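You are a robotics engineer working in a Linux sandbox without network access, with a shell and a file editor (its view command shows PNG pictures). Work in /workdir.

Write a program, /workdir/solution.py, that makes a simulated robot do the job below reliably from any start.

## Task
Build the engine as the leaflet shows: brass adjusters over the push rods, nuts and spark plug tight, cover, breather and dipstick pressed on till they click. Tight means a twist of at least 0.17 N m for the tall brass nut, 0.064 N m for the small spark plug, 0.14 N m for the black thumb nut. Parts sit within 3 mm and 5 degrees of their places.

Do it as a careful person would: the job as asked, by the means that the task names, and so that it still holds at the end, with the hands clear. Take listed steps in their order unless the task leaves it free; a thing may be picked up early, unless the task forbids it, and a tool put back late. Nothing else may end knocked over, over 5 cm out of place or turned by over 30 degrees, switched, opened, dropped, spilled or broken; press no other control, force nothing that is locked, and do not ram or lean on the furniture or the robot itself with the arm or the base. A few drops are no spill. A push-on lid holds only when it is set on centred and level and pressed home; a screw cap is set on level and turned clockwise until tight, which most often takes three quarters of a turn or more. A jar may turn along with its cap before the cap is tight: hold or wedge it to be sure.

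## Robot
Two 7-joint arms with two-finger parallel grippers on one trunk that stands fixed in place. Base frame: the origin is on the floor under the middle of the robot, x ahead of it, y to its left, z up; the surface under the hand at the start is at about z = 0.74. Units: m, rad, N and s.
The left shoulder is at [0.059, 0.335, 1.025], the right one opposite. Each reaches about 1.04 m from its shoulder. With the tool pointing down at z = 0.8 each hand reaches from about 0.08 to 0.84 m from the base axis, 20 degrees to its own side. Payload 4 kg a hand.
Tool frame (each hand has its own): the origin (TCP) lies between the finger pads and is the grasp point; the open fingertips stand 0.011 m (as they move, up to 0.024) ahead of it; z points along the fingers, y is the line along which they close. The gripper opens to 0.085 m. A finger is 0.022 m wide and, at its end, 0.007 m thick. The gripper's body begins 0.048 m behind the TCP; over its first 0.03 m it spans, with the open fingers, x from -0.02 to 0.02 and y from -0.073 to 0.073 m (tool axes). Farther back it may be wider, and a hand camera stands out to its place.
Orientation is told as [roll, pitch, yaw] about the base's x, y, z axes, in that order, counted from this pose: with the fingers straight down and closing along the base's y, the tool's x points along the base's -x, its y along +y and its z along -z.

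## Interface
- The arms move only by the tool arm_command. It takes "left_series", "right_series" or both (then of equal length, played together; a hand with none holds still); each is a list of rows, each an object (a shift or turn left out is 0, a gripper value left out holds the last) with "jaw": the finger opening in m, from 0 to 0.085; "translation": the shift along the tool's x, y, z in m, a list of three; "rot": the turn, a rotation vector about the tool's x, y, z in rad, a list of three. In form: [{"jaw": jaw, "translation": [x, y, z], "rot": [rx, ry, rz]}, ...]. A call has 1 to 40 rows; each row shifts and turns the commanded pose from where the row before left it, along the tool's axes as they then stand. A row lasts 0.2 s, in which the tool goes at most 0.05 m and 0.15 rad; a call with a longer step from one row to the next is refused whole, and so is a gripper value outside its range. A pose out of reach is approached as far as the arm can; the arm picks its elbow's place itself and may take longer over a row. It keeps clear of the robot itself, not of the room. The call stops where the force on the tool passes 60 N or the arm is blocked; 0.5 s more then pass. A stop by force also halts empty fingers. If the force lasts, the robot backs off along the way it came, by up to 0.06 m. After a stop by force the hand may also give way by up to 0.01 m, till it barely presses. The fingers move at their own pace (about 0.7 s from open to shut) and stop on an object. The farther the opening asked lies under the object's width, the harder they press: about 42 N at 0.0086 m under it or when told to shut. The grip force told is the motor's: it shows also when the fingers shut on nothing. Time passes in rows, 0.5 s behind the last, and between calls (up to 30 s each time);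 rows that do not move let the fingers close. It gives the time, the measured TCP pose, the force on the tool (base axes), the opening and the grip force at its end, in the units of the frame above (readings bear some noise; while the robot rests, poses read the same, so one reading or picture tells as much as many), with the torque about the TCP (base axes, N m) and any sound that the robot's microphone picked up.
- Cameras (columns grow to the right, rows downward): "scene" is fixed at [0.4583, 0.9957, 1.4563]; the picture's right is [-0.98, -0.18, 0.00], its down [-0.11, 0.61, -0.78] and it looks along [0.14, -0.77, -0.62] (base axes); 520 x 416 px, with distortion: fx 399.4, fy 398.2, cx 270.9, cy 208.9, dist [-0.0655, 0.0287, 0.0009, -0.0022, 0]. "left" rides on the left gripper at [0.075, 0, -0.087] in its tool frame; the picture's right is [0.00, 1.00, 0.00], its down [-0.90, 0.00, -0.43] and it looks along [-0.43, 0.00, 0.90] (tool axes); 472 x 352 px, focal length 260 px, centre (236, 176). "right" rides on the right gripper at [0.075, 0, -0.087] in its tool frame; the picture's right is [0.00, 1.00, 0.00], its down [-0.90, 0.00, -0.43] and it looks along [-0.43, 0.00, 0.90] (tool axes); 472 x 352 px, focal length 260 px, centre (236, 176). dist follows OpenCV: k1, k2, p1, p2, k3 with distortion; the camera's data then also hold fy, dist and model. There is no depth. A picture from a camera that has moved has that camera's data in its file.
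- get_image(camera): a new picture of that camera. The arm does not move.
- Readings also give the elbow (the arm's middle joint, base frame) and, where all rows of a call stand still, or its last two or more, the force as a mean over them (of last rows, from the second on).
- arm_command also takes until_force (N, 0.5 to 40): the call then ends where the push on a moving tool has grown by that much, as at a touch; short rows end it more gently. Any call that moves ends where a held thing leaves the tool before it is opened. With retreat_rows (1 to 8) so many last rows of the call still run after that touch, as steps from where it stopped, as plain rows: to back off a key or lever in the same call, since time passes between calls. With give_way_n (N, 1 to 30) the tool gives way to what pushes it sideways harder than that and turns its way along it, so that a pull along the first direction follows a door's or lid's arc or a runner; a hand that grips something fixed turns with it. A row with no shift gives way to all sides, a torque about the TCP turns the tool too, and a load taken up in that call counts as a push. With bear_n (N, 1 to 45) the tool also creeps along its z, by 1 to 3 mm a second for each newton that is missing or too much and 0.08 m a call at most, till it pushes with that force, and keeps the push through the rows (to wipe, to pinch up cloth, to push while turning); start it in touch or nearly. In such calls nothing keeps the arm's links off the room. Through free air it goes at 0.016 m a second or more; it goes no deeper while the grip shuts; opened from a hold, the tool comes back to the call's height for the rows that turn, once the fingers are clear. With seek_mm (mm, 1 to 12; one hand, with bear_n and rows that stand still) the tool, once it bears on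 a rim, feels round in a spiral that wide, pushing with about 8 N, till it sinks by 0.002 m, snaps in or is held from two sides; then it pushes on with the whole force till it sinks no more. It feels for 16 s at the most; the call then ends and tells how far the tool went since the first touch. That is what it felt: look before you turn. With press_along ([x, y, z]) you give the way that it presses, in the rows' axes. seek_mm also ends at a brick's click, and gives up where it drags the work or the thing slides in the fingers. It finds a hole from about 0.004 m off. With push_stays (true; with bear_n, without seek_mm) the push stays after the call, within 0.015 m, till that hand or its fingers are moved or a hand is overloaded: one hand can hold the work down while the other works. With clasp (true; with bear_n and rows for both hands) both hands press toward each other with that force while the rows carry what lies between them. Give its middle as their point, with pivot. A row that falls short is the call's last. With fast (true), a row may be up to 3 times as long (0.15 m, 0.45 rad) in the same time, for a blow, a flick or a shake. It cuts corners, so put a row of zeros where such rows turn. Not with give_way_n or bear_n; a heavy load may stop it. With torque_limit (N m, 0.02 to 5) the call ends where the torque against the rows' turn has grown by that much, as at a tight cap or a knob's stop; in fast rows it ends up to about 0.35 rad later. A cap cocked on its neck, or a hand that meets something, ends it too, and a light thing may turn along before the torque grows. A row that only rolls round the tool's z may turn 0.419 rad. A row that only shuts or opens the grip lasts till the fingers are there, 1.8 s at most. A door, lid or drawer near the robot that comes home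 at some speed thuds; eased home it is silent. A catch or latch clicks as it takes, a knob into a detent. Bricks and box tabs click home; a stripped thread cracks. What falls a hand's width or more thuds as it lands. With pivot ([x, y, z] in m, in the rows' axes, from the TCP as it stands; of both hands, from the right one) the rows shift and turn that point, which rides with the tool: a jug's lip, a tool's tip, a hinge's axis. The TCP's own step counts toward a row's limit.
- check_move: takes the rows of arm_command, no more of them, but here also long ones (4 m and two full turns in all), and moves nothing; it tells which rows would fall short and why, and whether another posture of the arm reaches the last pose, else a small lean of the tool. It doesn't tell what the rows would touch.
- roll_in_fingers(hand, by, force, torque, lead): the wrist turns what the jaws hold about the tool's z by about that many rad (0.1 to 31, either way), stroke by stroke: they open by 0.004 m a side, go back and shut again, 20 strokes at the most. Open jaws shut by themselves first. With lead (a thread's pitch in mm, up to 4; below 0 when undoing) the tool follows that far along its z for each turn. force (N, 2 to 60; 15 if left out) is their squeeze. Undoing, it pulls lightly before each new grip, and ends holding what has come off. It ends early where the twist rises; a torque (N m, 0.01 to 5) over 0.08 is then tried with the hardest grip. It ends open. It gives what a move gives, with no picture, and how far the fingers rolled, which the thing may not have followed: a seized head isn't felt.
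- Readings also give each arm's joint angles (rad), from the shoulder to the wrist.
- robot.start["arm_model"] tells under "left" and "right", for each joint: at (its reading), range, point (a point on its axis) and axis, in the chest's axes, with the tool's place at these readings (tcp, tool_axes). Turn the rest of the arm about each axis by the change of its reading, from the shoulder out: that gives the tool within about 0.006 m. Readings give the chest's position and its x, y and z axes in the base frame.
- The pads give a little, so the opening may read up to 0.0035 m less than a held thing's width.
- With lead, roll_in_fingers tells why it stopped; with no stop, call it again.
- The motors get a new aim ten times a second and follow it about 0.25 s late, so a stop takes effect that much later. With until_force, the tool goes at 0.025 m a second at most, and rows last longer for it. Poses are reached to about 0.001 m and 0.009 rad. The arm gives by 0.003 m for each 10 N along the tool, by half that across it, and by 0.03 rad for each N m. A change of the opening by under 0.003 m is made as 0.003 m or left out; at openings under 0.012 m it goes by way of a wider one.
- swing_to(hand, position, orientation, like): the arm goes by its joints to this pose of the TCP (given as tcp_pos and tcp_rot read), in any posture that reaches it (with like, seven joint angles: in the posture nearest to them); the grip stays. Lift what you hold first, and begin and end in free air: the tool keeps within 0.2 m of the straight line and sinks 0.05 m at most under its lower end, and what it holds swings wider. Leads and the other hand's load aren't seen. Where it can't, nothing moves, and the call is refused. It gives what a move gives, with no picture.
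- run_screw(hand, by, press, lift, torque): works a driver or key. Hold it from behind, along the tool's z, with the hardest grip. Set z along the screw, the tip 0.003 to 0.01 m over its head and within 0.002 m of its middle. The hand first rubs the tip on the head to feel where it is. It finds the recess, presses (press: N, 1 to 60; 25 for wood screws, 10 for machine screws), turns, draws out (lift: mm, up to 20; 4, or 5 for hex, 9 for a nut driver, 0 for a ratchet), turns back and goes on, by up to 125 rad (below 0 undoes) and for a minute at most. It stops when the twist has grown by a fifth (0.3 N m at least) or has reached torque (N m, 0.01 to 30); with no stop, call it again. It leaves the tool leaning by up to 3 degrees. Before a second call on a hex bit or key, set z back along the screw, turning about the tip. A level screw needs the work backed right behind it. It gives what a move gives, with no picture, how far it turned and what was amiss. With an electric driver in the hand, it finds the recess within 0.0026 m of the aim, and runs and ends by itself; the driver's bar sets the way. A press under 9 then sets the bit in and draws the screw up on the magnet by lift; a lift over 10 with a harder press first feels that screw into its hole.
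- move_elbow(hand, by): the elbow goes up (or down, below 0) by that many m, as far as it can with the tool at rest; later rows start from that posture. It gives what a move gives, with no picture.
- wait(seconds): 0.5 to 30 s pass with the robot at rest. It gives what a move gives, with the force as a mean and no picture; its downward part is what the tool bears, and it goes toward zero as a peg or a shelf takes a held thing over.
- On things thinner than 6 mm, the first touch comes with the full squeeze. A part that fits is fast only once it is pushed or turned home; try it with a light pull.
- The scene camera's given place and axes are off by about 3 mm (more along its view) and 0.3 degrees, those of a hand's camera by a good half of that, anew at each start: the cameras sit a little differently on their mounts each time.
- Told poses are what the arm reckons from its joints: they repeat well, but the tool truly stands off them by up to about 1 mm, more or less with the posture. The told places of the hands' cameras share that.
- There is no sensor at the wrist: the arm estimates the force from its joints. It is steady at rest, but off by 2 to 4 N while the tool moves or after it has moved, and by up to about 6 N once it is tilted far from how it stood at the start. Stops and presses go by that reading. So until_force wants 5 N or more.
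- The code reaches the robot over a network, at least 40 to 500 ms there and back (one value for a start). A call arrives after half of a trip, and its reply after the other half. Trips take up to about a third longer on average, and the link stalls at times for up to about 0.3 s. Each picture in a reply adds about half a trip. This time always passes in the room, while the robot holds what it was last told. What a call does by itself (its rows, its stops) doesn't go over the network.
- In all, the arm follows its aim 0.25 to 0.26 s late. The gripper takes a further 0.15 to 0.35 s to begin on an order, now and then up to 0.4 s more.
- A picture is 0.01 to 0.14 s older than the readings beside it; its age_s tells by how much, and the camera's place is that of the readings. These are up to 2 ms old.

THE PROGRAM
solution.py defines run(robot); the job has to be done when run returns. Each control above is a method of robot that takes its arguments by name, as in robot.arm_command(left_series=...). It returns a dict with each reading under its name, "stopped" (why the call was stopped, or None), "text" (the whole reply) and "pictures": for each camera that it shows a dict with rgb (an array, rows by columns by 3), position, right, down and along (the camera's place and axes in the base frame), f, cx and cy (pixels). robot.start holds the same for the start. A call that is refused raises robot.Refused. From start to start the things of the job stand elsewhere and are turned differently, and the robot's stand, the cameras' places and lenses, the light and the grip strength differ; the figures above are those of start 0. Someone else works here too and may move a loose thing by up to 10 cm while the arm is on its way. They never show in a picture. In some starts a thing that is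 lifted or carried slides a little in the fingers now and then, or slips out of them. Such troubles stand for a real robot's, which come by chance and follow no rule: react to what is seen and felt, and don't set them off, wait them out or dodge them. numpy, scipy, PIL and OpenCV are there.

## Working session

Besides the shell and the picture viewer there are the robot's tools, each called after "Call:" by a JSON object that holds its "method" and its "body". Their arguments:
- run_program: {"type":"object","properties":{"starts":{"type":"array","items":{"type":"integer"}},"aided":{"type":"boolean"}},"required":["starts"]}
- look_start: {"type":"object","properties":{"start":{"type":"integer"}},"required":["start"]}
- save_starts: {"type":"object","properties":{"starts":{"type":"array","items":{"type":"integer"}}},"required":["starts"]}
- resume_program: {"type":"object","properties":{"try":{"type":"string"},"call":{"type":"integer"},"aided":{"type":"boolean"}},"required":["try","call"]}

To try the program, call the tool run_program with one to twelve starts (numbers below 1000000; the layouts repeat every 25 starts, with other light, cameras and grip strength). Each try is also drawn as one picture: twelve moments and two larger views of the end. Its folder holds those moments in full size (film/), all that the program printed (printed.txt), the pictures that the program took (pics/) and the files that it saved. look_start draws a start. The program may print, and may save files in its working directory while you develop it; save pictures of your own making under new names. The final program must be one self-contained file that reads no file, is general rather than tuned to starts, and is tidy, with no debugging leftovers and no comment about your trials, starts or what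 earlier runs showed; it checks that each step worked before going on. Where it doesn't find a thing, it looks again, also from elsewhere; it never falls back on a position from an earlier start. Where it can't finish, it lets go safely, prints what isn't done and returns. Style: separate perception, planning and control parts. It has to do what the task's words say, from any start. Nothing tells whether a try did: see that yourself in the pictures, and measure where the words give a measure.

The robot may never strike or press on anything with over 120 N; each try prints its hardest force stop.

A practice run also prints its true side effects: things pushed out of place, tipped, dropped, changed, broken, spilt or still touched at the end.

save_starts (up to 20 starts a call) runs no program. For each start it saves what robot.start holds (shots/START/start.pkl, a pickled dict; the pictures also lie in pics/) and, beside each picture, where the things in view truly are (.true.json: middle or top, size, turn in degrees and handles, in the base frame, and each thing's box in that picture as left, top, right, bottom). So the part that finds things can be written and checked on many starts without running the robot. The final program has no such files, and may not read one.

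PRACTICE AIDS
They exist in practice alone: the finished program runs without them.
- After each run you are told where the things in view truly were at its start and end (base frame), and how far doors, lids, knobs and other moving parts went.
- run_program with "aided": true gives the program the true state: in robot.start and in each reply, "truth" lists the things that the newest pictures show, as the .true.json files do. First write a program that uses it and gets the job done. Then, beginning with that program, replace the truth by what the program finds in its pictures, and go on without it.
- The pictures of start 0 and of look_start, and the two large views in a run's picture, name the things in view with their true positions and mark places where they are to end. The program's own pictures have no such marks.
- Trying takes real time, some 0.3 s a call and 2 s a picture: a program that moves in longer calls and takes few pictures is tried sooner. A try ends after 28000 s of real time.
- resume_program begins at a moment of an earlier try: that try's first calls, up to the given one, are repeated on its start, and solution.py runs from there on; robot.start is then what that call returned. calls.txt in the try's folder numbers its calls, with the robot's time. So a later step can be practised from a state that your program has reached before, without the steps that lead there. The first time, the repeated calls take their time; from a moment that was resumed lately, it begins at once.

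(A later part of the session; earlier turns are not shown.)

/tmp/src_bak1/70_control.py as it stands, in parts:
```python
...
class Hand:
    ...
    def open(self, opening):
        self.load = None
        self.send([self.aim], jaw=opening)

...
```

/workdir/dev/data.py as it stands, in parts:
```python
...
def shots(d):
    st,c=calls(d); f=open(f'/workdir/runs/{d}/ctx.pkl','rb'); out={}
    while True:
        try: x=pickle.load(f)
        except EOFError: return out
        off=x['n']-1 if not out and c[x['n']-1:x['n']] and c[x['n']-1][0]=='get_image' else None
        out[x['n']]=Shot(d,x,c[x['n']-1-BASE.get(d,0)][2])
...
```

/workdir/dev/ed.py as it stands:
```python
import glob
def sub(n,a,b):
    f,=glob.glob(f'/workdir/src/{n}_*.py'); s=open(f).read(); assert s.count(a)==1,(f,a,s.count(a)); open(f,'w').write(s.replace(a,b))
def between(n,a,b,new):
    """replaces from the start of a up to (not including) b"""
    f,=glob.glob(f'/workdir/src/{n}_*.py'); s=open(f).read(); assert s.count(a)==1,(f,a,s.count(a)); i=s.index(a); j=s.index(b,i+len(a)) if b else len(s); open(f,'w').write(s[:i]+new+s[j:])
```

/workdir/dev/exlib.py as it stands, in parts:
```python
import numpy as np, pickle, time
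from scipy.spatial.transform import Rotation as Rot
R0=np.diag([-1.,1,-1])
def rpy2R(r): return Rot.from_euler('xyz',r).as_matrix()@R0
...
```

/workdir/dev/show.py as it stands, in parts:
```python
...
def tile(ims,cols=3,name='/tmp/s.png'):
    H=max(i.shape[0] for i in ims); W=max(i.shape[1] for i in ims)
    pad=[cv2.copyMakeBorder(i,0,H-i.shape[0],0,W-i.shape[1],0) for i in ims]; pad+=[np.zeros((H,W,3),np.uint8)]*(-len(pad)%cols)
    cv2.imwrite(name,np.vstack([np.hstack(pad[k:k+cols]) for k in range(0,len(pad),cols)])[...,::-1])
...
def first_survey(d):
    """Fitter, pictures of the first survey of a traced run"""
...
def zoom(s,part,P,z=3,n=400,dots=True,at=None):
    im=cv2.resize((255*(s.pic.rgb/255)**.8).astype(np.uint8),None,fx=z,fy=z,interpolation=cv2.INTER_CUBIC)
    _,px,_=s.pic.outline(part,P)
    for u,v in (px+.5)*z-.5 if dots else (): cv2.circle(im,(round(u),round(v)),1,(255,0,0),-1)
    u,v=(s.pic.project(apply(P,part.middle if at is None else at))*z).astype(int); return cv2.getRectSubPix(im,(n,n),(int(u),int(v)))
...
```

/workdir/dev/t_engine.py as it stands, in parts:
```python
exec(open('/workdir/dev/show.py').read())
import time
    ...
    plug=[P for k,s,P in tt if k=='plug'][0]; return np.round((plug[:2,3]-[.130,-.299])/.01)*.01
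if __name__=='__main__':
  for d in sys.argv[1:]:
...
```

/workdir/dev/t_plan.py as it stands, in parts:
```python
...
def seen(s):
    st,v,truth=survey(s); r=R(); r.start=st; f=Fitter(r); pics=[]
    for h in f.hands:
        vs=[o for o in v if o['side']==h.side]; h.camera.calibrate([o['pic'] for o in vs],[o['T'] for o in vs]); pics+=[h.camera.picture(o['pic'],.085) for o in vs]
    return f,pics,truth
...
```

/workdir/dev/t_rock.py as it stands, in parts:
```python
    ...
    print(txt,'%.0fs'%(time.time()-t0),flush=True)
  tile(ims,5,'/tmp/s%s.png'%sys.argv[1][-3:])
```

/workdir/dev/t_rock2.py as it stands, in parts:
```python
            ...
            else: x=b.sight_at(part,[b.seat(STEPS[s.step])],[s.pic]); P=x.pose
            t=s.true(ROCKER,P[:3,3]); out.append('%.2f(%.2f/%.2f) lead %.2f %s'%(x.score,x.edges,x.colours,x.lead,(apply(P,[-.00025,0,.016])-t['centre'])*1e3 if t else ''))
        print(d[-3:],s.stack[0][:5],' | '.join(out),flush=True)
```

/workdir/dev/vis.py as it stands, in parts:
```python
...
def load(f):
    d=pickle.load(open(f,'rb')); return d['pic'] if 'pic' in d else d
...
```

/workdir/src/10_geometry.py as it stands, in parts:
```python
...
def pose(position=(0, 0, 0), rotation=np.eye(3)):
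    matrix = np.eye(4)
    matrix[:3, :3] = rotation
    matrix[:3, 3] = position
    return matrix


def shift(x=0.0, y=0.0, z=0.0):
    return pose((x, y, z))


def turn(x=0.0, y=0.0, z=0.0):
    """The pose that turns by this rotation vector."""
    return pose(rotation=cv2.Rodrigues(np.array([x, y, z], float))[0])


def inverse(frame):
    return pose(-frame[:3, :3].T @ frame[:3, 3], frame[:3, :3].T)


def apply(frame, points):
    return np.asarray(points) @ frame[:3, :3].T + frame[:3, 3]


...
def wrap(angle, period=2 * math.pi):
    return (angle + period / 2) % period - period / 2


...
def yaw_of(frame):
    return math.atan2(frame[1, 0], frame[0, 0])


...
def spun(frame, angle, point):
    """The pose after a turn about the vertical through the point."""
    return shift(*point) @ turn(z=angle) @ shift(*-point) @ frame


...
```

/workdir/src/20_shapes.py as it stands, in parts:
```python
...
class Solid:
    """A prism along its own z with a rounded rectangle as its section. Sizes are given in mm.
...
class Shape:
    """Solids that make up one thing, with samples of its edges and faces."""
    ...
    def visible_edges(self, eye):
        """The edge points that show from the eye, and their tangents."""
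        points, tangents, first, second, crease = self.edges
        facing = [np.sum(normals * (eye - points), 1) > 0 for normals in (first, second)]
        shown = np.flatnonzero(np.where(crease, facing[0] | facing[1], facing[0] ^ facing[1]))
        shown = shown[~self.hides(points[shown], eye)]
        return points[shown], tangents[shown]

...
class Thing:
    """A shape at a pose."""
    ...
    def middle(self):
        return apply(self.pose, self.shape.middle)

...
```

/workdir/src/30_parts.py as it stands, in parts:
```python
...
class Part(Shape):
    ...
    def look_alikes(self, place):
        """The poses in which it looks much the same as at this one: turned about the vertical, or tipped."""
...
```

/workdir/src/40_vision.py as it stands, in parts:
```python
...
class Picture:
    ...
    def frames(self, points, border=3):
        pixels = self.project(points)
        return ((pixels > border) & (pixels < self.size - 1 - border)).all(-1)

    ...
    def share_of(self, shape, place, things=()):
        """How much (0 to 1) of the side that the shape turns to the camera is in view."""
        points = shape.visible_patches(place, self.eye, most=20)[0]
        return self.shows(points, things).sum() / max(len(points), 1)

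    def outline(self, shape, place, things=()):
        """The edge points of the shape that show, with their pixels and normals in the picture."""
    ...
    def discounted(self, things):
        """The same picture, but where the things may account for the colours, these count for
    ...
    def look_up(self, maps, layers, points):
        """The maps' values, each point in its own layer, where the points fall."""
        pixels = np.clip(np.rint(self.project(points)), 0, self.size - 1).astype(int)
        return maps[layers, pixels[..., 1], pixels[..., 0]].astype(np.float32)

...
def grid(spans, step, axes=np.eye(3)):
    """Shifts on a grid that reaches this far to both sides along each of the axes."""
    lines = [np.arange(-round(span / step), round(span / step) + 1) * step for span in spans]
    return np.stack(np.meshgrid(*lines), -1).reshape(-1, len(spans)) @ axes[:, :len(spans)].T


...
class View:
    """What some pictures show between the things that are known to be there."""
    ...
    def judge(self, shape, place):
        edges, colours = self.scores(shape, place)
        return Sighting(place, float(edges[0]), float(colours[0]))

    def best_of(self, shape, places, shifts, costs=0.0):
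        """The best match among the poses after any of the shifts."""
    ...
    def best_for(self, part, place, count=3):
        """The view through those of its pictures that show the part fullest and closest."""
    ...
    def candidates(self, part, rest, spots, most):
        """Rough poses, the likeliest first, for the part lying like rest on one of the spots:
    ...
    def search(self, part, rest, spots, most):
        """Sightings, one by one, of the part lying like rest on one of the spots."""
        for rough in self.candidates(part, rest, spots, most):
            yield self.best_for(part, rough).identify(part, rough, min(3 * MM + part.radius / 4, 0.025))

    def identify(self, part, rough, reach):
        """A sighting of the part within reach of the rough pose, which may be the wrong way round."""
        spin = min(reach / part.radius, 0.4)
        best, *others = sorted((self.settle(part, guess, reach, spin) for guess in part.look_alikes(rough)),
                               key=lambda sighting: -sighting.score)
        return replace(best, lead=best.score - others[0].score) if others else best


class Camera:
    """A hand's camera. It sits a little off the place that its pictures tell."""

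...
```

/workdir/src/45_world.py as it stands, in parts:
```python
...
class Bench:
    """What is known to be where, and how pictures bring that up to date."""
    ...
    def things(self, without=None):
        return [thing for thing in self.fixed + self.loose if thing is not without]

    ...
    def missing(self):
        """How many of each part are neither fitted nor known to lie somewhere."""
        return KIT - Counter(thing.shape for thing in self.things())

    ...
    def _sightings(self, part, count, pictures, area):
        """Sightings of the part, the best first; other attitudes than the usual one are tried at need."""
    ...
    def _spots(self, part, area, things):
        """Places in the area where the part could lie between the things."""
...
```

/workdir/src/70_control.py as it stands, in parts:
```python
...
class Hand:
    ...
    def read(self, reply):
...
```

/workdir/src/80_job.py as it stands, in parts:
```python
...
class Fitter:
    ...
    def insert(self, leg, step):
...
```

```bash
cd /workdir; cp -r src /tmp/src_bak6; python3 - <<'E'
import sys; sys.path.insert(0,'dev')
from ed import *
sub(10,'''def inverse(frame):
    return pose(-frame[:3, :3].T @ frame[:3, 3], frame[:3, :3].T)


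''','')
sub(10,'''import numpy as np
''','''import numpy as np
from numpy.linalg import inv as inverse
''')
E
cat > dev/t_first.py <<'E'
"""first-survey benchmark: t_first.py seed runs..."""
import os
exec(open('/workdir/dev/show.py').read())
import time
ALL='046_start0 046_start126 046_start202 046_start204 034_start25 035_start0 035_start102 035_start104 035_start106 037_start107 037_start111 038_start101 039_start103 039_start105 039_start108 039_start110 040_start109 043_start134 044_start152 044_start154 044_start157 044_start160'.split()
def tilt(P): return math.degrees(math.acos(np.clip(P[2,2],-1,1)))
def engine_truth(tt):
    plug=[P for k,s,P in tt if k=='plug'][0]; return np.round((plug[:2,3]-[.130,-.299])/.01)*.01
def report(b,tt):
    out=[]; e=b.the(CRANKCASE)
    if not e or np.linalg.norm(e.pose[:2,3]-engine_truth(tt))>.0025 or abs(yaw_of(e.pose))>.01: out.append('ENGINE %s %.1f'%((e.pose[:2,3]-engine_truth(tt))*1e3,yaw_of(e.pose)/DEG))
    r=b.the(RACK)
    if not r or np.linalg.norm(r.pose[:2,3]-engine_truth(tt)-[.13,-.32])>.003 or abs(yaw_of(r.pose))>.02: out.append('RACK %s'%(r and (r.pose[:2,3]*1e3,yaw_of(r.pose)/DEG),))
    r=b.the(GASKET_REST)
    if not r or np.linalg.norm(r.pose[:2,3]-engine_truth(tt)-[.13,.3])>.012: out.append('REST %s'%(r and ((r.pose[:2,3]-engine_truth(tt)-[.13,.3])*1e3,round(yaw_of(r.pose)/DEG)),))
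    for t in b.loose:
        c=[Thing(s,P) for k,s,P in tt if s is t.shape]
        if not c: out.append('?%s'%t.shape.name); continue
        o=min(c,key=lambda o:np.linalg.norm(o.middle-t.middle)); d=t.middle-o.middle
        turned=t.shape in (*GASKETS,BARREL,HEAD,ROCKER) and abs(wrap(yaw_of(t.pose)-yaw_of(o.pose)))>.2
        if np.linalg.norm(d)>.005 or abs(tilt(t.pose)-tilt(o.pose))>20 or turned: out.append('%s at %s off %s tilt %.0f%s'%(t.shape.name,t.middle*1e3,d*1e3,tilt(t.pose),' turned'*turned))
    return out+['MISSING '+p.name for p in b.missing()]
if __name__=='__main__':
  if 'EDIT' in os.environ: exec(os.environ['EDIT'])
  seed=int(sys.argv[1]); rng=np.random.default_rng(seed); M=Bench.MAT.middle.copy()
  runs=sys.argv[2:]; runs=ALL[0::2] if runs==['a'] else ALL[1::2] if runs==['b'] else runs
  for d in runs:
    f,pics,tt=first_survey(d); b=f.bench; t0=time.time()
    if seed: Bench.MAT.middle[:]=M+rng.uniform(-.006,.006,2)
    b.search(pics,replace(Bench.MAT,height=.006)) if hasattr(Bench.MAT,'height') else b.search(pics)
    l=b.the(LEAFLET)
    print(d,'%.0fs'%(time.time()-t0),'leaf',l and (l.pose[:2,3]*1e3).round(),l and round(yaw_of(l.pose)/DEG),report(b,tt),flush=True)
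E
export OMP_NUM_THREADS=1 OPENBLAS_NUM_THREADS=1; (python3 dev/t_first.py 1 a > /tmp/fa.txt 2>&1 &); python3 dev/t_first.py 2 b > /tmp/fb.txt 2>&1; sleep 20; cat /tmp/fa.txt /tmp/fb.txt
```

```text
Still running in the background as job /tmp/bash_jobs.1000/3a280d0467ae (pid 2809).
```

```bash
sleep 5; cat /tmp/fa.txt /tmp/fb.txt; top -bn1 | head -12
```

```text
046_start0 52s leaf [808. 334.] -6 ['ENGINE [-0.7 -6.4] 0.1', '?dipstick']
046_start202 47s leaf [865. 263.] -8 ['?breather', '?dipstick']
034_start25 49s leaf [807. 333.] -6 []
035_start102 46s leaf [864. 263.] -7 ['?dipstick']
numpy/_core/fromnumeric.py:3860: RuntimeWarning: Mean of empty slice.
  return _methods._mean(a, axis=axis, dtype=dtype,
numpy/_core/_methods.py:144: RuntimeWarning: invalid value encountered in scalar divide
  ret = ret.dtype.type(ret / rcount)
Traceback (most recent call last):
  File "/workdir/dev/t_first.py", line 28, in <module>
    f,pics,tt=first_survey(d); b=f.bench; t0=time.time()
              ~~~~~~~~~~~~^^^
  File "<string>", line 17, in first_survey
  File "src", line 1016, in calibrate
AttributeError: 'int' object has no attribute 'argmax'
046_start126 47s leaf [785. 206.] -3 ['?breather', '?dipstick']
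046_start204 49s leaf [857. 343.] -4 ['?breather', '?dipstick']
035_start0 48s leaf [808. 334.] -6 ['?dipstick']
035_start104 50s leaf [857. 346.] -4 ['?breather', '?dipstick']
037_start107 54s leaf [780. 219.] -1 ['ENGINE [-0.7 -5.8] -0.0', '?dipstick']
038_start101 46s leaf [783. 204.] -3 ['?dipstick']
039_start105 49s leaf [813. 186.] -5 ['?breather', '?dipstick']
039_start110 50s leaf [783. 388.] -3 ['?breather', '?dipstick']
043_start134 49s leaf [793. 321.] -6 ['?breather', '?dipstick']
044_start154 60s leaf [860. 344.] -4 ['?breather', '?dipstick']
044_start160 63s leaf [783. 387.] -3 ['?breather', '?dipstick']
top - 11:41:25 up 23 min,  0 users,  load average: 0.92, 1.04, 0.80
Tasks: 83 total, 1 running, 82 sleep, 0 d-sleep, 0 stopped, 0 zombie
%Cpu(s):  0.0 us,  0.0 sy,  0.0 ni,100.0 id,  0.0 wa,  0.0 hi,  0.0 si,  0.0 st 
MiB Mem :   3984.7 total,   3487.8 free,    323.2 used,    395.0 buff/cache     
MiB Swap:      0.0 total,      0.0 free,      0.0 used.   3661.6 avail Mem 

  PID USER      PR  NI    VIRT    RES    SHR S  %CPU  %MEM     TIME+ COMMAND
    1 root      10 -10   65252  12948   9952 S   0.0   0.3   0:06.38 process_a+
    2 root      20   0       0      0      0 S   0.0   0.0   0:00.00 kthreadd
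    3 root      20   0       0      0      0 S   0.0   0.0   0:00.00 pool_work+
    4 root       0 -20       0      0      0 I   0.0   0.0   0:00.00 kworker/R+
    5 root       0 -20       0      0      0 I   0.0   0.0   0:00.00 kworker/R+
```

```bash
cd /workdir; export OMP_NUM_THREADS=1 OPENBLAS_NUM_THREADS=1; sed -i 's/ 035_start106 / 037_start106 /' dev/t_first.py; cat > /tmp/a.py <<'E'
__name__='x'
exec(open('/workdir/dev/t_first.py').read())
M=Bench.MAT.middle.copy()
for d in ('046_start0','037_start107','046_start126','044_start152'):
  f,pics,tt=first_survey(d); E=engine_truth(tt); b=f.bench; rng=np.random.default_rng(1)
  view=View([p.discounted([]) for p in pics])
  for k in range(5):
    Bench.MAT.middle[:]=M+rng.uniform(-.006,.006,2)
    C=view.candidates(CRANKCASE,CRANKCASE.rests[0],b._spots(CRANKCASE,Bench.MAT,[]),3)
    D=lambda P:'%s %.1f'%((P[:2,3]-E)*1e3,yaw_of(P)/DEG)
    place=min(CRANKCASE.look_alikes(C[0]),key=lambda P:abs(yaw_of(P))); v=view.best_for(CRANKCASE,C[0]); txt=D(C[0])+' > '+D(place); reach=.025; spin=reach/CRANKCASE.radius
    for _ in range(3):
        middle=apply(place,CRANKCASE.middle); place=v.best_of(CRANKCASE,[spun(place,a,middle) for a in np.linspace(-spin,spin,5)],grid([reach]*2,reach/7)); txt+=' > '+D(place); reach/=2; spin/=2.5
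    print(d,txt,flush=True)
E
timeout 500 python3 /tmp/a.py
```

```text
Traceback (most recent call last):
  File "/tmp/a.py", line 2, in <module>
    exec(open('/workdir/dev/t_first.py').read())
    ~~~~^^^^^^^^^^^^^^^^^^^^^^^^^^^^^^^^^^^^^^^^
  File "<string>", line 3, in <module>
  File "<string>", line 1, in <module>
  File "<string>", line 2, in <module>
  File "/workdir/dev/tools.py", line 4, in loadsrc
    exec(compile(''.join(open(f).read() for f in sorted(glob.glob('/workdir/src/*.py')) if f.split('/')[-1][:2]<=upto),'src','exec'),g)
    ~~~~^^^^^^^^^^^^^^^^^^^^^^^^^^^^^^^^^^^^^^^^^^^^^^^^^^^^^^^^^^^^^^^^^^^^^^^^^^^^^^^^^^^^^^^^^^^^^^^^^^^^^^^^^^^^^^^^^^^^^^^^^^^^^^^
  File "src", line 1418, in <module>
AttributeError: 'NoneType' object has no attribute '__dict__'. Did you mean: '__dir__'?
```

```bash
cd /workdir; export OMP_NUM_THREADS=1 OPENBLAS_NUM_THREADS=1; sed -i "s/^if __name__=='__main__':/if 'LIB' not in globals():/" dev/t_first.py; sed -i "s/^__name__='x'/LIB=1/" /tmp/a.py; timeout 500 python3 /tmp/a.py
```

```text
046_start0 [-35.8  20.7] -20.6 > [-35.8  20.7] -20.6 > [-11.9   0.3] -12.5 > [0.2 0.6] -9.2 > [-0.9 -1. ] -7.9
046_start0 [-40.2  20.7] -20.6 > [-40.2  20.7] -20.6 > [-16.3   3.8] -12.5 > [-13.2   2.4] -9.2 > [-8.  -1.1] -7.9
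046_start0 [-2.5 29.3] 0.0 > [-2.5 29.3] 0.0 > [-2.5  4.3] 0.0 > [-0.7 -1.1] 0.0 > [-0.7 -0.2] 0.0
046_start0 [-8.3 17.1] 0.0 > [-8.3 17.1] 0.0 > [-1.1 -0.8] 0.0 > [-1.1 -0.8] 0.0 > [-1.1 -0.8] 0.0
046_start0 [ 0.4 24.5] 0.0 > [ 0.4 24.5] 0.0 > [ 0.4 -0.5] 0.0 > [-1.4 -0.5] 0.0 > [-0.5 -0.5] 0.0
037_start107 [-26.9  10.6] 20.6 > [-26.9  10.6] 20.6 > [-0.4 -0.3] 12.5 > [-1.6 -0.5] 9.2 > [ 4.4 -1.3] 10.5
037_start107 [-40.2  20.7] -20.6 > [-40.2  20.7] -20.6 > [-16.3  -3.3] -12.5 > [-7.8 -1.2] -9.2 > [-2.6 -0.2] -8.6
037_start107 [-2.5 29.3] 0.0 > [-2.5 29.3] 0.0 > [-2.5  4.3] 0.0 > [-0.7 -1.1] 0.0 > [-0.7 -0.2] 0.0
037_start107 [-8.3 17.1] 0.0 > [-8.3 17.1] 0.0 > [-1.1 -0.8] 0.0 > [-1.1 -0.8] 0.0 > [-0.2 -0.8] 0.0
037_start107 [-11.6  24.5] 0.0 > [-11.6  24.5] 0.0 > [-0.9 -0.5] 0.0 > [-0.9 -0.5] 0.0 > [-0.9 -0.5] 0.0
046_start126 [-35.8  20.7] -20.6 > [-35.8  20.7] -20.6 > [-15.4   3.8] -12.5 > [-3.4  2.4] -9.2 > [-1.7 -0.2] -8.6
046_start126 [ 7.5 23.6] 0.0 > [ 7.5 23.6] 0.0 > [0.4 2.1] 0.0 > [0.4 0.3] 0.0 > [0.4 0.3] 0.0
046_start126 [-2.5 29.3] 0.0 > [-2.5 29.3] 0.0 > [1.1 4.3] 0.0 > [1.1 0.7] 0.0 > [0.2 0.7] 0.0
046_start126 [-8.3 29.1] 0.0 > [-8.3 29.1] 0.0 > [-1.1  4.1] 0.0 > [0.7 0.5] 0.0 > [0.7 0.5] 0.0
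046_start126 [ 0.4 24.5] 0.0 > [ 0.4 24.5] 0.0 > [ 0.4 -0.5] 0.0 > [0.4 1.3] 0.0 > [0.4 1.3] 0.0
044_start152 [-2.1 13.6] 0.0 > [-2.1 13.6] 0.0 > [ 1.5 -0.7] 0.0 > [ 1.5 -0.7] 0.0 > [ 0.6 -0.7] 0.0
044_start152 [-6.5 13.6] 0.0 > [-6.5 13.6] 0.0 > [ 0.7 -0.7] 0.0 > [ 0.7 -0.7] 0.0 > [ 0.7 -0.7] 0.0
044_start152 [-4.5  7.3] 0.0 > [-4.5  7.3] 0.0 > [-0.9  0.1] 0.0 > [0.9 0.1] 0.0 > [ 0.9 -0.8] 0.0
044_start152 [ 380.8 -434.5] 92.6 > [ 394.6 -428.8] 2.6 > [ 395.2 -414.9] -1.5 > [ 390.4 -408. ] -4.7 > [ 387.8 -404.5] -5.4
044_start152 [-1.6 14.5] 0.0 > [-1.6 14.5] 0.0 > [2.  0.2] 0.0 > [0.2 0.2] 0.0 > [ 0.2 -0.7] 0.0
```

```bash
cd /workdir; export OMP_NUM_THREADS=1 OPENBLAS_NUM_THREADS=1; python3 - <<'E'
import sys; sys.path.insert(0,'dev')
from ed import *
sub(40,'''        for rough in self.candidates(part, rest, spots, most):
            yield self.best_for(part, rough).identify(part, rough, min(3 * MM + part.radius / 4, 0.025))
''','''        for rough in self.candidates(part, rest, spots, most):
            yield self.best_for(part, rough).home_in(part, rough, min(3 * MM + part.radius / 4, 0.025))

    def home_in(self, part, rough, reach):
        """Identifies the part. A large one may be out of reach at first, so that is repeated while it helps."""
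        sighting = self.identify(part, rough, reach)
        while part.radius > 0.06 and sighting.score > 0.25:
            better = self.identify(part, sighting.pose, reach)
            if better.score < sighting.score + 0.02:
                break
            sighting = better
        return sighting
''')
E
cat > dev/t_engine.py <<'E'
LIB=1
exec(open('/workdir/dev/t_first.py').read())
M=Bench.MAT.middle.copy(); rng=np.random.default_rng(int(sys.argv[1]))
for d in sys.argv[2:]:
    f,pics,tt=first_survey(d); E=engine_truth(tt); b=f.bench; t0=time.time(); txt=[]
    for k in range(6):
        Bench.MAT.middle[:]=M+rng.uniform(-.006,.006,2)
        S=b._sightings(CRANKCASE,1,pics,Bench.MAT); good=[np.linalg.norm(s.pose[:2,3]-E)<.003 and abs(yaw_of(s.pose))<.01 for s in S]
        txt.append('%d/%d'%(sum(good),len(S)) if good[0] else 'BAD %s %.1fdeg %.2f'%((S[0].pose[:2,3]-E)*1e3,yaw_of(S[0].pose)/DEG,S[0].score))
    print(d,'%.0fs'%((time.time()-t0)/6),txt,flush=True)
E
(python3 dev/t_engine.py 1 046_start0 037_start107 046_start126 044_start152 039_start108 > /tmp/fa.txt 2>&1 &)
cat > /tmp/b.py <<'E'
LIB=1
exec(open('/workdir/dev/t_first.py').read())
rng=np.random.default_rng(0)
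for d in [a for a in ALL if a[:3]>='037']:
    try: S=shots(d)
    except Exception as e: print(d,e); continue
    f,pics,tt=first_survey(d); E=engine_truth(tt)
    P=[s.pic for n,s in sorted(S.items()) if s.stack[:2]==['look_round','get_acquainted']]; v=View(P); T=shift(*E,TABLE)
    fit=lambda g: v.judge(CRANKCASE,v.fit(CRANKCASE,g,(.003,.003,0,0,0,.03)))
    t0=time.time(); R=[v.home_in(CRANKCASE,shift(*o)@T@turn(z=a*DEG),.012) for o,a in (((0,-.006),0),((0,.011),0),((.002,.001),8))]
    print(d,len(P),'true %.2f'%fit(T).score,'wrong',' '.join('%.2f'%fit(shift(*o)@T@turn(z=a*DEG)).score for o,a in (((0,-.006),0),((0,.011),0),((.002,.001),8),((-.01,0),180),((.004,0),0))),'| home',' '.join('%.1f/%.2f'%(np.linalg.norm(r.pose[:2,3]-E)*1e3,r.score) for r in R),'%.0fs'%((time.time()-t0)/3),flush=True)
E
timeout 560 python3 /tmp/b.py; cat /tmp/fa.txt
```

```text
046_start0 3 true 0.78 wrong 0.54 0.43 0.35 0.36 0.53 | home 0.2/0.78 0.2/0.78 0.2/0.79 3s
046_start126 3 true 0.80 wrong 0.54 0.46 0.37 0.36 0.66 | home 0.3/0.80 0.3/0.80 0.4/0.80 3s
046_start202 3 true 0.81 wrong 0.50 0.44 0.35 0.38 0.52 | home 0.3/0.81 0.3/0.81 0.4/0.81 3s
046_start204 3 true 0.79 wrong 0.56 0.45 0.41 0.39 0.56 | home 0.3/0.79 0.3/0.79 0.4/0.78 3s
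037_start106 0 true 0.00 wrong 0.00 0.00 0.00 0.00 0.00 | home 29.9/0.00 18.7/0.00 23.0/0.00 0s
037_start107 0 true 0.00 wrong 0.00 0.00 0.00 0.00 0.00 | home 29.9/0.00 18.7/0.00 23.0/0.00 0s
037_start111 0 true 0.00 wrong 0.00 0.00 0.00 0.00 0.00 | home 29.9/0.00 18.7/0.00 23.0/0.00 0s
038_start101 0 true 0.00 wrong 0.00 0.00 0.00 0.00 0.00 | home 29.9/0.00 18.7/0.00 23.0/0.00 0s
039_start103 0 true 0.00 wrong 0.00 0.00 0.00 0.00 0.00 | home 29.9/0.00 18.7/0.00 23.0/0.00 0s
039_start105 0 true 0.00 wrong 0.00 0.00 0.00 0.00 0.00 | home 29.9/0.00 18.7/0.00 23.0/0.00 0s
039_start108 0 true 0.00 wrong 0.00 0.00 0.00 0.00 0.00 | home 29.9/0.00 18.7/0.00 23.0/0.00 0s
039_start110 0 true 0.00 wrong 0.00 0.00 0.00 0.00 0.00 | home 29.9/0.00 18.7/0.00 23.0/0.00 0s
040_start109 0 true 0.00 wrong 0.00 0.00 0.00 0.00 0.00 | home 29.9/0.00 18.7/0.00 23.0/0.00 0s
043_start134 3 true 0.79 wrong 0.55 0.44 0.36 0.36 0.52 | home 0.5/0.79 0.5/0.79 0.4/0.79 3s
044_start152 3 true 0.80 wrong 0.55 0.45 0.36 0.35 0.52 | home 0.4/0.80 0.4/0.80 0.4/0.80 3s
044_start154 3 true 0.80 wrong 0.56 0.45 0.38 0.33 0.80 | home 1.5/0.80 1.5/0.80 1.4/0.80 3s
044_start157 3 true 0.78 wrong 0.56 0.43 0.37 0.34 0.58 | home 0.2/0.78 0.2/0.78 0.2/0.78 3s
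044_start160 3 true 0.79 wrong 0.58 0.44 0.37 0.38 0.72 | home 1.5/0.79 1.5/0.79 1.5/0.79 3s
046_start0 13s ['2/4', '1/4', '2/4', '2/4', '2/4', '2/4']
```

```bash
cd /workdir; export OMP_NUM_THREADS=1 OPENBLAS_NUM_THREADS=1; cat /tmp/fa.txt; cat > dev/t_margin.py <<'E'
LIB=1
exec(open('/workdir/dev/t_first.py').read())
if 'EDIT' in os.environ: exec(os.environ['EDIT'])
seed=int(sys.argv[1]); rng=np.random.default_rng(seed); M=Bench.MAT.middle.copy()
runs=sys.argv[2:]; runs=ALL[0::2] if runs==['a'] else ALL[1::2] if runs==['b'] else runs
s0=Bench._sightings; REC={}
def rec(b,part,*a): REC[part]=r=s0(b,part,*a); return r
Bench._sightings=rec
for d in runs:
    f,pics,tt=first_survey(d); b=f.bench; t0=time.time(); REC.clear()
    Bench.MAT.middle[:]=M+rng.uniform(-.006,.006,2)
    b.search(pics,FIRST if 'FIRST' in globals() else replace(Bench.MAT,height=.006)); txt=[]
    for part,S in REC.items():
        mine=[t for t in b.things() if t.shape is part]
        took=[s.score for s in S if any(t.pose is s.pose for t in mine)]
        rest=[s.score for s in S if not any(math.dist(Thing(part,s.pose).middle[:2],t.middle[:2])<part.radius for t in mine)]
        txt.append('%s %.0f/%.0f'%(part.name.split()[-1][:4] if part not in (*GASKETS,THUMB_NUT,COVER) else part.name[:2]+part.name.split()[-1][:2],100*min(took,default=0),100*max(rest,default=0)))
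    print(d[:3]+d[9:],' '.join(txt),[r for r in report(b,tt) if r[0]!='?'],flush=True)
E
sleep 100; cat /tmp/fa.txt; (nohup python3 dev/t_margin.py 3 a > /tmp/ma.txt 2>&1 &); (nohup python3 dev/t_margin.py 4 b > /tmp/mb.txt 2>&1 &); sleep 460; cat /tmp/fa.txt
```

```text
046_start0 13s ['2/4', '1/4', '2/4', '2/4', '2/4', '2/4']
046_start0 13s ['2/4', '1/4', '2/4', '2/4', '2/4', '2/4']
037_start107 17s ['3/4', '3/4', '3/4', '3/4', '3/4', '3/4']
046_start0 13s ['2/4', '1/4', '2/4', '2/4', '2/4', '2/4']
037_start107 17s ['3/4', '3/4', '3/4', '3/4', '3/4', '3/4']
046_start126 22s ['4/4', '2/4', '2/4', '2/4', '3/4', '3/4']
044_start152 17s ['1/4', '1/4', '2/4', '1/4', '1/4', '1/4']
039_start108 23s ['2/4', '3/4', '3/4', '3/4', '3/4', '1/4']
```

```bash
sleep 420; cat /tmp/ma.txt /tmp/mb.txt; pgrep -f t_margin
```

```text
0460 cran 80/0 leaf 81/0 rack 65/0 baga 90/0 hega 85/0 rest 59/0 barr 84/0 head 74/0 roco 88/0 plug 63/0 rod 69/0 brea 87/37 dips 69/27 nut 51/0 rock 59/22 thnu 77/28 foll 65/30 []
046202 cran 81/27 leaf 84/0 rack 65/0 baga 91/0 hega 87/0 rest 65/0 barr 87/0 head 78/0 roco 87/0 plug 68/0 rod 71/0 brea 77/34 dips 60/33 nut 56/0 rock 56/36 thnu 78/35 foll 63/41 []
03425 cran 80/12 leaf 85/0 rack 67/0 baga 91/0 hega 87/0 rest 64/0 barr 87/0 head 80/0 roco 89/0 plug 69/0 rod 71/0 brea 81/34 dips 70/31 nut 57/0 rock 60/0 thnu 77/28 foll 64/43 []
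035102 cran 78/27 leaf 84/0 rack 64/0 baga 90/0 hega 86/0 rest 63/0 barr 85/0 head 76/0 roco 89/0 plug 66/0 rod 66/0 brea 78/35 dips 67/31 nut 57/0 rock 58/51 thnu 77/34 foll 62/45 []
037106 cran 77/21 leaf 86/0 rack 64/0 baga 90/0 hega 85/0 rest 58/0 barr 86/0 head 78/0 roco 84/17 plug 63/0 rod 73/0 brea 81/47 dips 70/41 nut 56/0 rock 64/50 thnu 73/24 foll 55/51 []
037111 cran 73/22 leaf 86/0 rack 62/0 baga 88/0 hega 82/0 rest 51/0 barr 84/0 head 77/0 roco 85/0 plug 66/0 rod 63/0 brea 83/35 dips 64/40 nut 46/0 rock 58/46 thnu 79/34 foll 70/41 []
039103 cran 81/16 leaf 83/0 rack 58/0 baga 91/0 hega 87/0 rest 59/0 barr 88/0 head 83/0 roco 88/18 plug 67/0 rod 67/0 brea 84/42 dips 66/25 nut 55/0 rock 58/33 thnu 77/31 foll 66/42 []
039108 cran 78/18 leaf 86/0 rack 63/0 baga 91/0 hega 86/0 rest 62/0 barr 88/0 head 82/0 roco 81/30 plug 64/0 rod 73/0 brea 78/41 dips 66/31 nut 60/0 rock 61/47 thnu 74/35 foll 69/36 []
040109 cran 78/16 leaf 84/0 rack 55/17 baga 91/0 hega 85/0 rest 60/0 barr 85/0 head 82/0 roco 85/0 plug 68/0 rod 68/0 brea 79/48 dips 68/38 nut 57/0 rock 62/45 thnu 84/31 foll 64/45 []
046126 cran 80/0 leaf 83/0 rack 64/0 baga 91/0 hega 86/0 rest 62/0 barr 86/0 head 83/0 roco 87/0 plug 68/0 rod 70/0 brea 85/41 dips 63/31 nut 55/0 rock 55/20 thnu 80/29 foll 68/39 []
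046204 cran 80/26 leaf 89/0 rack 64/0 baga 91/0 hega 84/0 rest 61/0 barr 84/0 head 78/0 roco 89/0 plug 71/0 rod 67/0 brea 87/39 dips 67/29 nut 59/0 rock 57/32 thnu 77/37 foll 60/43 []
0350 cran 79/17 leaf 82/0 rack 66/0 baga 90/0 hega 85/0 rest 69/0 barr 82/0 head 74/0 roco 88/0 plug 69/0 rod 71/0 brea 87/37 dips 70/32 nut 50/0 rock 61/0 thnu 77/32 foll 62/37 []
035104 cran 82/23 leaf 87/0 rack 65/0 baga 91/0 hega 86/0 rest 68/0 barr 87/0 head 80/0 roco 89/19 plug 65/0 rod 66/0 brea 87/40 dips 66/30 nut 60/0 rock 56/47 thnu 77/28 foll 60/40 []
037107 cran 79/19 leaf 84/0 rack 66/0 baga 91/0 hega 86/0 rest 61/0 barr 88/0 head 81/0 roco 89/0 plug 69/0 rod 76/0 brea 84/41 dips 68/32 nut 59/0 rock 57/40 thnu 74/31 foll 61/37 []
038101 cran 80/0 leaf 85/0 rack 61/0 baga 92/0 hega 87/0 rest 62/0 barr 87/0 head 83/0 roco 87/0 plug 70/0 rod 70/0 brea 85/41 dips 61/29 nut 57/0 rock 59/55 thnu 79/19 foll 65/39 []
039105 cran 80/16 leaf 80/0 rack 66/0 baga 91/0 hega 86/0 rest 67/0 barr 88/0 head 77/0 roco 89/0 plug 64/0 rod 72/0 brea 83/43 dips 70/32 nut 62/0 rock 56/33 thnu 62/28 foll 70/45 []
039110 cran 78/10 leaf 85/0 rack 63/0 baga 88/0 hega 86/0 rest 64/0 barr 87/0 head 80/0 roco 88/0 plug 65/0 rod 63/0 brea 81/41 dips 65/31 nut 50/0 rock 57/38 thnu 76/32 foll 67/44 []
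043134 cran 79/0 leaf 81/0 rack 56/0 baga 91/0 hega 87/0 rest 61/0 barr 85/0 head 81/0 roco 85/0 plug 59/0 rod 59/0 brea 76/46 dips 67/34 nut 52/0 rock 58/47 thnu 82/32 foll 64/40 []
2923
2925
```

```bash
cd /workdir; export OMP_NUM_THREADS=1 OPENBLAS_NUM_THREADS=1; sleep 100; tail -n 2 /tmp/ma.txt /tmp/mb.txt; cat > dev/t_false.py <<'E'
"""caches the bench of a first survey; lists rival sightings of some parts"""
LIB=1
exec(open('/workdir/dev/t_first.py').read())
if 'EDIT' in os.environ: exec(os.environ['EDIT'])
def cached(d):
    f,pics,tt=first_survey(d); b=f.bench; fn=f'/workdir/runs/{d}/first.pkl'
    if not os.path.exists(fn):
        b.search(pics,replace(Bench.MAT,height=.006)); pickle.dump([(t.shape.name,t.pose) for t in b.things()],open(fn,'wb'))
    return pics,[Thing(PARTS[n],P) for n,P in pickle.load(open(fn,'rb'))]
def before(things,part):
    b=Bench(); o=Bench.SEARCH_ORDER; T=[t for t in things if o.index(t.shape)<o.index(part)]
    b.fixed=[t for t in T if t.shape in Bench.FIXTURES]; b.loose=[t for t in T if t.shape not in Bench.FIXTURES]; return b
if 'LIB2' not in globals():
  ims=[]
  for d in sys.argv[2:]:
    pics,things=cached(d)
    for part in (ROCKER,FOLLOWER):
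        b=before(things,part); S=b._sightings(part,KIT[part],pics,replace(Bench.MAT,height=.006)); seen=[]
        for s in S:
            t=Thing(part,s.pose)
            if s.score<.43 or any(math.dist(t.middle,o)<.01 for o in seen): continue
            seen.append(t.middle)
            true=any(o.shape is part and math.dist(o.middle,t.middle)<.006 for o in things)
            P=View(pics,b.things()).best_for(part,s.pose).pictures
            print(d,part.name,'TRUE ' if true else 'false',t.middle*1e3,'%.2f(%.2f/%.2f)'%(s.score,s.edges,s.colours),[(round(p.share_of(part,s.pose,b.things()),1),len(p.outline(part,s.pose,b.things())[0]),len(part.visible_edges(apply(inverse(s.pose),p.eye))[0])) for p in P].__repr__().replace('np.float64',''),flush=True)
            if not true:
                class X: pic=P[0]
                ims.append(zoom(X,part,s.pose,z=4,n=240))
  tile(ims,5,'/tmp/s%s.png'%sys.argv[1])
E
(python3 dev/t_false.py 1 038_start101 035_start102 037_start106 > /tmp/fa.txt 2>&1 &); python3 dev/t_false.py 2 035_start104 039_start108 043_start134 > /tmp/fb.txt 2>&1; sleep 15; cat /tmp/fa.txt /tmp/fb.txt; python3 -c "
import cv2,numpy as np
cv2.imwrite('/tmp/s.png',np.vstack([cv2.imread('/tmp/s%d.png'%k) for k in (1,2)]))"
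```

```text
==> /tmp/ma.txt <==
044152 cran 80/22 leaf 84/0 rack 65/0 baga 91/0 hega 88/0 rest 68/0 barr 86/0 head 77/0 roco 88/0 plug 67/0 rod 73/0 brea 78/32 dips 66/33 nut 56/0 rock 58/47 thnu 78/33 foll 66/40 []
044157 cran 76/17 leaf 85/0 rack 65/0 baga 91/0 hega 85/0 rest 69/0 barr 86/0 head 80/0 roco 89/0 plug 67/0 rod 69/0 brea 82/40 dips 68/31 nut 57/0 rock 56/43 thnu 76/0 foll 59/38 []

==> /tmp/mb.txt <==
043134 cran 79/0 leaf 81/0 rack 56/0 baga 91/0 hega 87/0 rest 61/0 barr 85/0 head 81/0 roco 85/0 plug 59/0 rod 59/0 brea 76/46 dips 67/34 nut 52/0 rock 58/47 thnu 82/32 foll 64/40 []
044154 cran 80/26 leaf 86/0 rack 57/0 baga 91/0 hega 86/0 rest 58/0 barr 85/0 head 80/0 roco 85/0 plug 66/0 rod 63/0 brea 83/36 dips 57/33 nut 57/0 rock 48/57 thnu 73/30 foll 60/43 []
038_start101 rocker TRUE  [ 482.9 -374.8  756.2] 0.59(0.45/0.79) [((1.0), 457, 457), ((1.0), 424, 424), ((0.7), 308, 420)]
038_start101 rocker false [508.9 392.7 756.2] 0.53(0.49/0.57) [((0.4), 115, 424), ((0.0), 115, 437), ((0.0), 0, 427)]
038_start101 cam follower TRUE  [738.9 194.4 754. ] 0.75(0.56/1.00) [((1.0), 68, 68), ((1.0), 68, 68), ((1.0), 68, 68)]
038_start101 cam follower TRUE  [ 649.3 -217.3  754. ] 0.65(0.43/0.99) [((1.0), 68, 68), ((1.0), 68, 68), ((1.0), 68, 68)]
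035_start102 rocker TRUE  [ 551.3 -157.9  756.2] 0.58(0.45/0.76) [((1.0), 427, 427), ((1.0), 430, 430), ((1.0), 431, 431)]
035_start102 rocker false [593.  299.1 756.2] 0.52(0.45/0.59) [((0.6), 145, 390), ((0.3), 126, 414), ((0.2), 77, 422)]
035_start102 cam follower TRUE  [804.  -61.8 754. ] 0.66(0.44/0.99) [((1.0), 68, 68), ((1.0), 68, 68), ((0.9), 50, 68)]
035_start102 cam follower TRUE  [ 511.5 -268.8  754. ] 0.62(0.40/0.97) [((1.0), 68, 68), ((1.0), 68, 68), ((1.0), 68, 68)]
035_start102 cam follower false [ 736.4 -210.8  757.5] 0.45(0.31/0.65) [((1.0), 68, 68), ((1.0), 68, 68), ((1.0), 68, 68)]
037_start106 rocker TRUE  [ 527.2 -249.4  756.2] 0.64(0.46/0.89) [((1.0), 434, 434), ((1.0), 434, 434), ((1.0), 413, 413)]
037_start106 cam follower TRUE  [ 322.8 -261.1  754. ] 0.68(0.46/1.00) [((1.0), 68, 68), ((1.0), 68, 68), ((0.0), 0, 68)]
037_start106 cam follower TRUE  [616.6 -84.1 760. ] 0.55(0.40/0.77) [((1.0), 68, 68), ((1.0), 68, 68), ((0.8), 16, 68)]
037_start106 cam follower false [493.3 103.8 760. ] 0.51(0.38/0.69) [((1.0), 68, 68), ((1.0), 68, 68), ((0.4), 26, 68)]
035_start104 rocker TRUE  [ 578.6 -127.8  756.2] 0.56(0.37/0.84) [((1.0), 429, 429), ((1.0), 418, 418), ((1.0), 448, 448)]
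035_start104 rocker false [555.8 350.5 756.2] 0.46(0.34/0.61) [((0.3), 113, 429), ((0.0), 111, 437), ((0.0), 0, 432)]
035_start104 cam follower TRUE  [485.6 -21.5 754. ] 0.71(0.51/1.00) [((1.0), 68, 68), ((1.0), 68, 68), ((1.0), 68, 68)]
035_start104 cam follower TRUE  [656.4 -52.7 754. ] 0.60(0.39/0.93) [((1.0), 68, 68), ((1.0), 68, 68), ((1.0), 68, 68)]
039_start108 rocker TRUE  [ 612.1 -172.6  756.2] 0.61(0.46/0.82) [((1.0), 436, 436), ((1.0), 416, 416), ((1.0), 430, 430)]
039_start108 rocker false [535.3 384.7 756.2] 0.46(0.39/0.55) [((0.4), 134, 437), ((0.4), 129, 418), ((0.0), 0, 433)]
039_start108 cam follower TRUE  [730.6  76.3 754. ] 0.79(0.63/0.99) [((1.0), 68, 68), ((1.0), 68, 68), ((1.0), 68, 68)]
039_start108 cam follower TRUE  [ 623.9 -215.3  754. ] 0.69(0.48/0.98) [((1.0), 68, 68), ((1.0), 68, 68), ((1.0), 68, 68)]
043_start134 rocker TRUE  [ 533.5 -409.9  756.2] 0.59(0.38/0.90) [((1.0), 455, 455), ((1.0), 423, 423), ((0.0), 0, 418)]
043_start134 rocker false [486.5 381.5 756.2] 0.46(0.39/0.55) [((0.4), 140, 412), ((0.2), 144, 425), ((0.0), 0, 432)]
043_start134 cam follower TRUE  [735.2 131.7 754. ] 0.72(0.52/1.00) [((1.0), 68, 68), ((1.0), 68, 68), ((1.0), 68, 68)]
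043_start134 cam follower TRUE  [ 533.9 -293.6  754. ] 0.64(0.42/0.99) [((1.0), 68, 68), ((1.0), 68, 68), ((1.0), 68, 68)]
```

View /tmp/s.png

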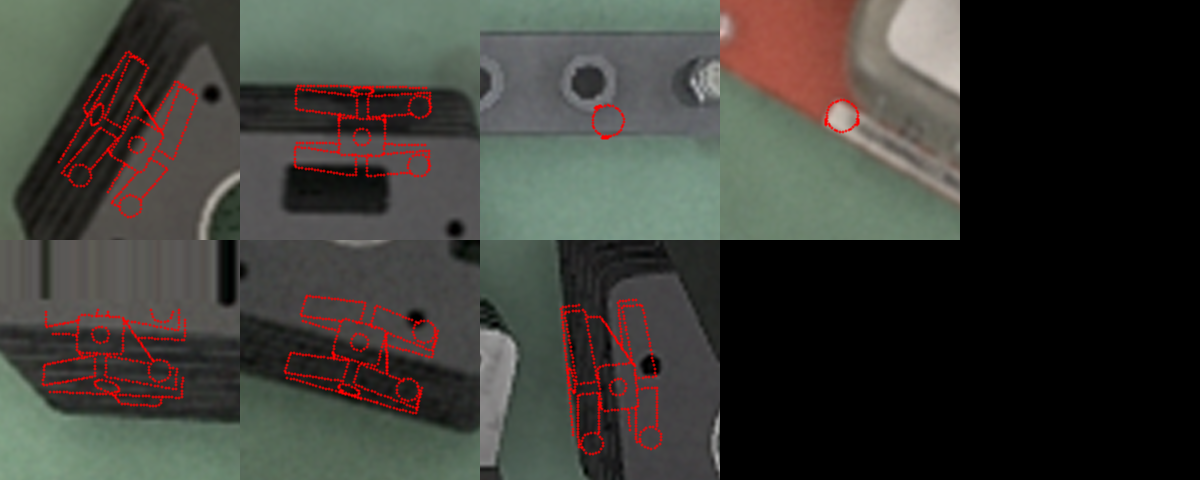

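```bash
cd /workdir; export OMP_NUM_THREADS=1; python3 - <<'E'
exec(open('/workdir/dev/show.py').read())
S=shots('046_start0'); ims=[]
L=Shape(Solid((-78,-68),(-50,50),(5,6.2),edges='t'),Solid((-79, 70), (-143, 124), (0, 6),edges='tb'),spacing=4)
for n in (40,45,48,125,146,149,152,155):
    if n in S:
        s=S[n]; ims.append(zoom(s,L,shift(.570,.1,.74),z=3,n=400,at=np.array([-.073,-.03,.006])))
tile(ims,4)
E
```

```text
(no output)
```

View /tmp/s.png

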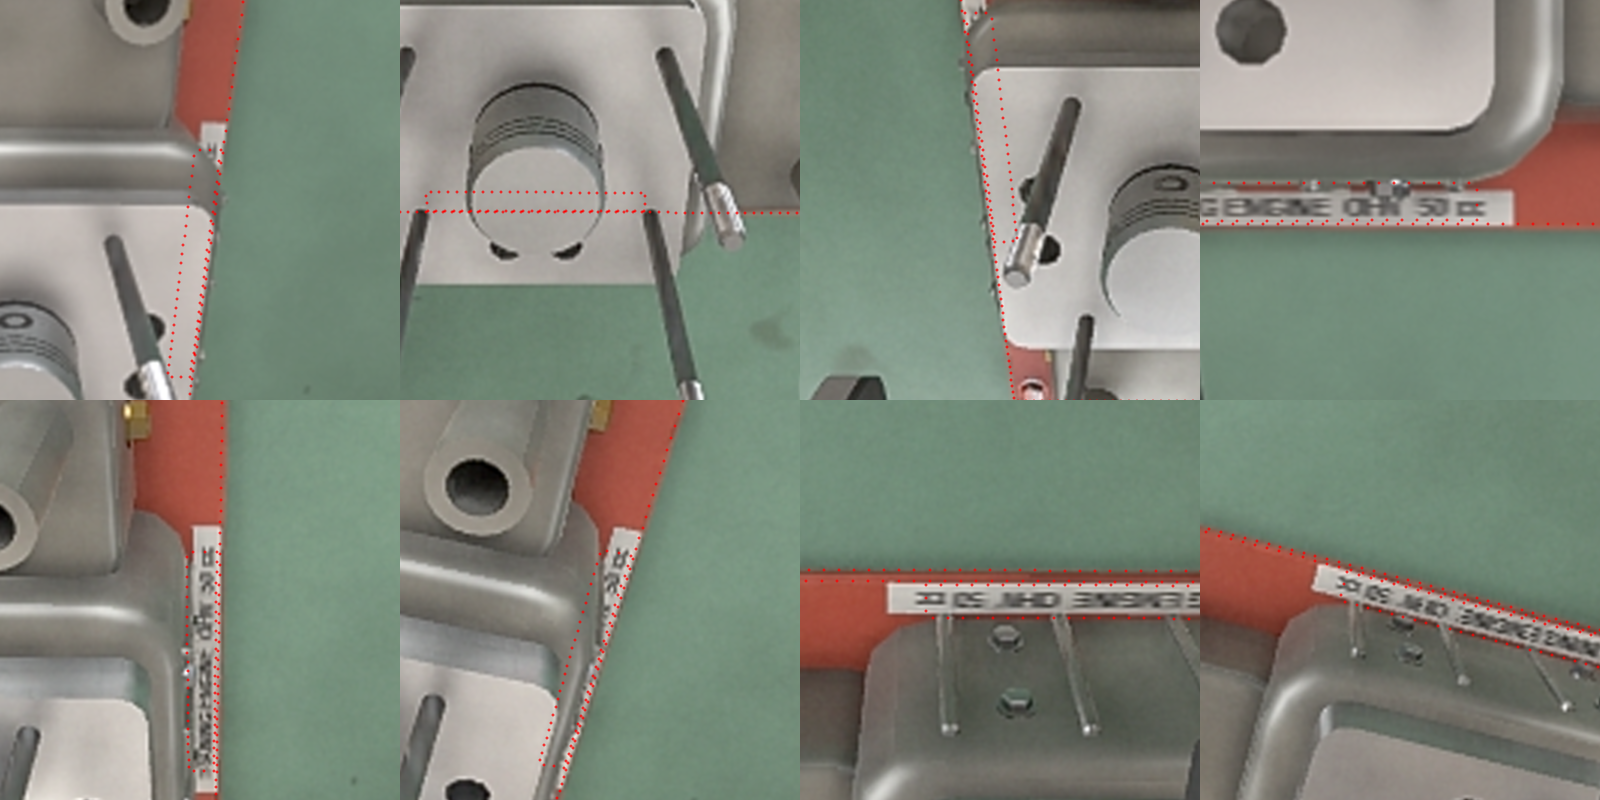

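```bash
cd /workdir; awk '{n=$4; sub("arm_command","A",n); sub("check_move","c",n); sub("get_image","I",n); sub("move_elbow","E",n); sub("swing_to","S",n); d=$2-p; p=$2; if($1>=270) printf "%s%s%.0f ", ($1%10==0? "\n"$1": ":""), n, d}' runs/045_start0/calls.txt
```

```text
270: c0 A6 c0 A4 I0 c0 A3 I0 c0 A2 
280: I0 c0 A3 I0 c0 A3 I0 c0 A3 I0 
290: c11 A5 c0 A5 I0 c0 A5 I0 c0 A3 
300: I0 c0 A3 I0 c0 A5 c0 A4 I0 E2 
310: c0 A6 I0 c0 A3 I0 c0 A4 I0 c0 
320: A3 I0 c0 A3 I0 c12 A6 c0 A5 I0 
330: c0 A4 I0 c0 A3 I0 c4 A4 I0 c5 
340: A5 c0 A8 I0 c1 A3 I0 A1 A3 A1 
350: A2 A2 E4 c0 A4 A5 A2 A1 A2 c3 
360: A6 c0 A5 I0 c0 A3 I0 c1 A4 I0 
370: c0 A4 I0 c0 A4 I0 c2 A6 I0 c6 
380: A2 I0 c0 A2 I0 c0 A6 I0 c4 A6 
390: c0 A8 I0 c0 A4 E6 c0 A4 A1 I0 
400: c0 A4 A1 I0 A2 c3 A8 A1 c0 A5 
410: I0 A4 c0 A4 I0 A1 A3 A2 A1 A3 
420: A2 A2 c0 A4 I0 c1 A4 I0 c0 A2 
430: I0 c0 A5 I0 c2 A6 c0 A8 A1 I0 
440: c1 A2 I0 
```

```bash
cd /workdir; export OMP_NUM_THREADS=1 OPENBLAS_NUM_THREADS=1; python3 - <<'E'
exec(open('/workdir/dev/show.py').read())
S=shots('046_start0'); T=shift(.570,.1,.74)
# brass-coloured blob near the sump
G=np.array([-.06,-.09,.02])+grid((.02,.03,.02),.001); sc=np.zeros(len(G)); n=0
for k in (146,149,152,155,125,129,143,160):
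    if k in S:
        p=S[k].pic; v=p.look_up(p.colour_maps,COLOUR_NUMBERS['olive'],apply(T,G))*p.frames(apply(T,G))
        if v.max()>.8: sc+=v; n+=1
g=G[sc>.75*sc.max()]; print(n,sc.max(),g.min(0)*1e3,g.max(0)*1e3)
E
```

```text
8 8.0 [ -58. -104.   12.] [-52. -97.  33.]
```

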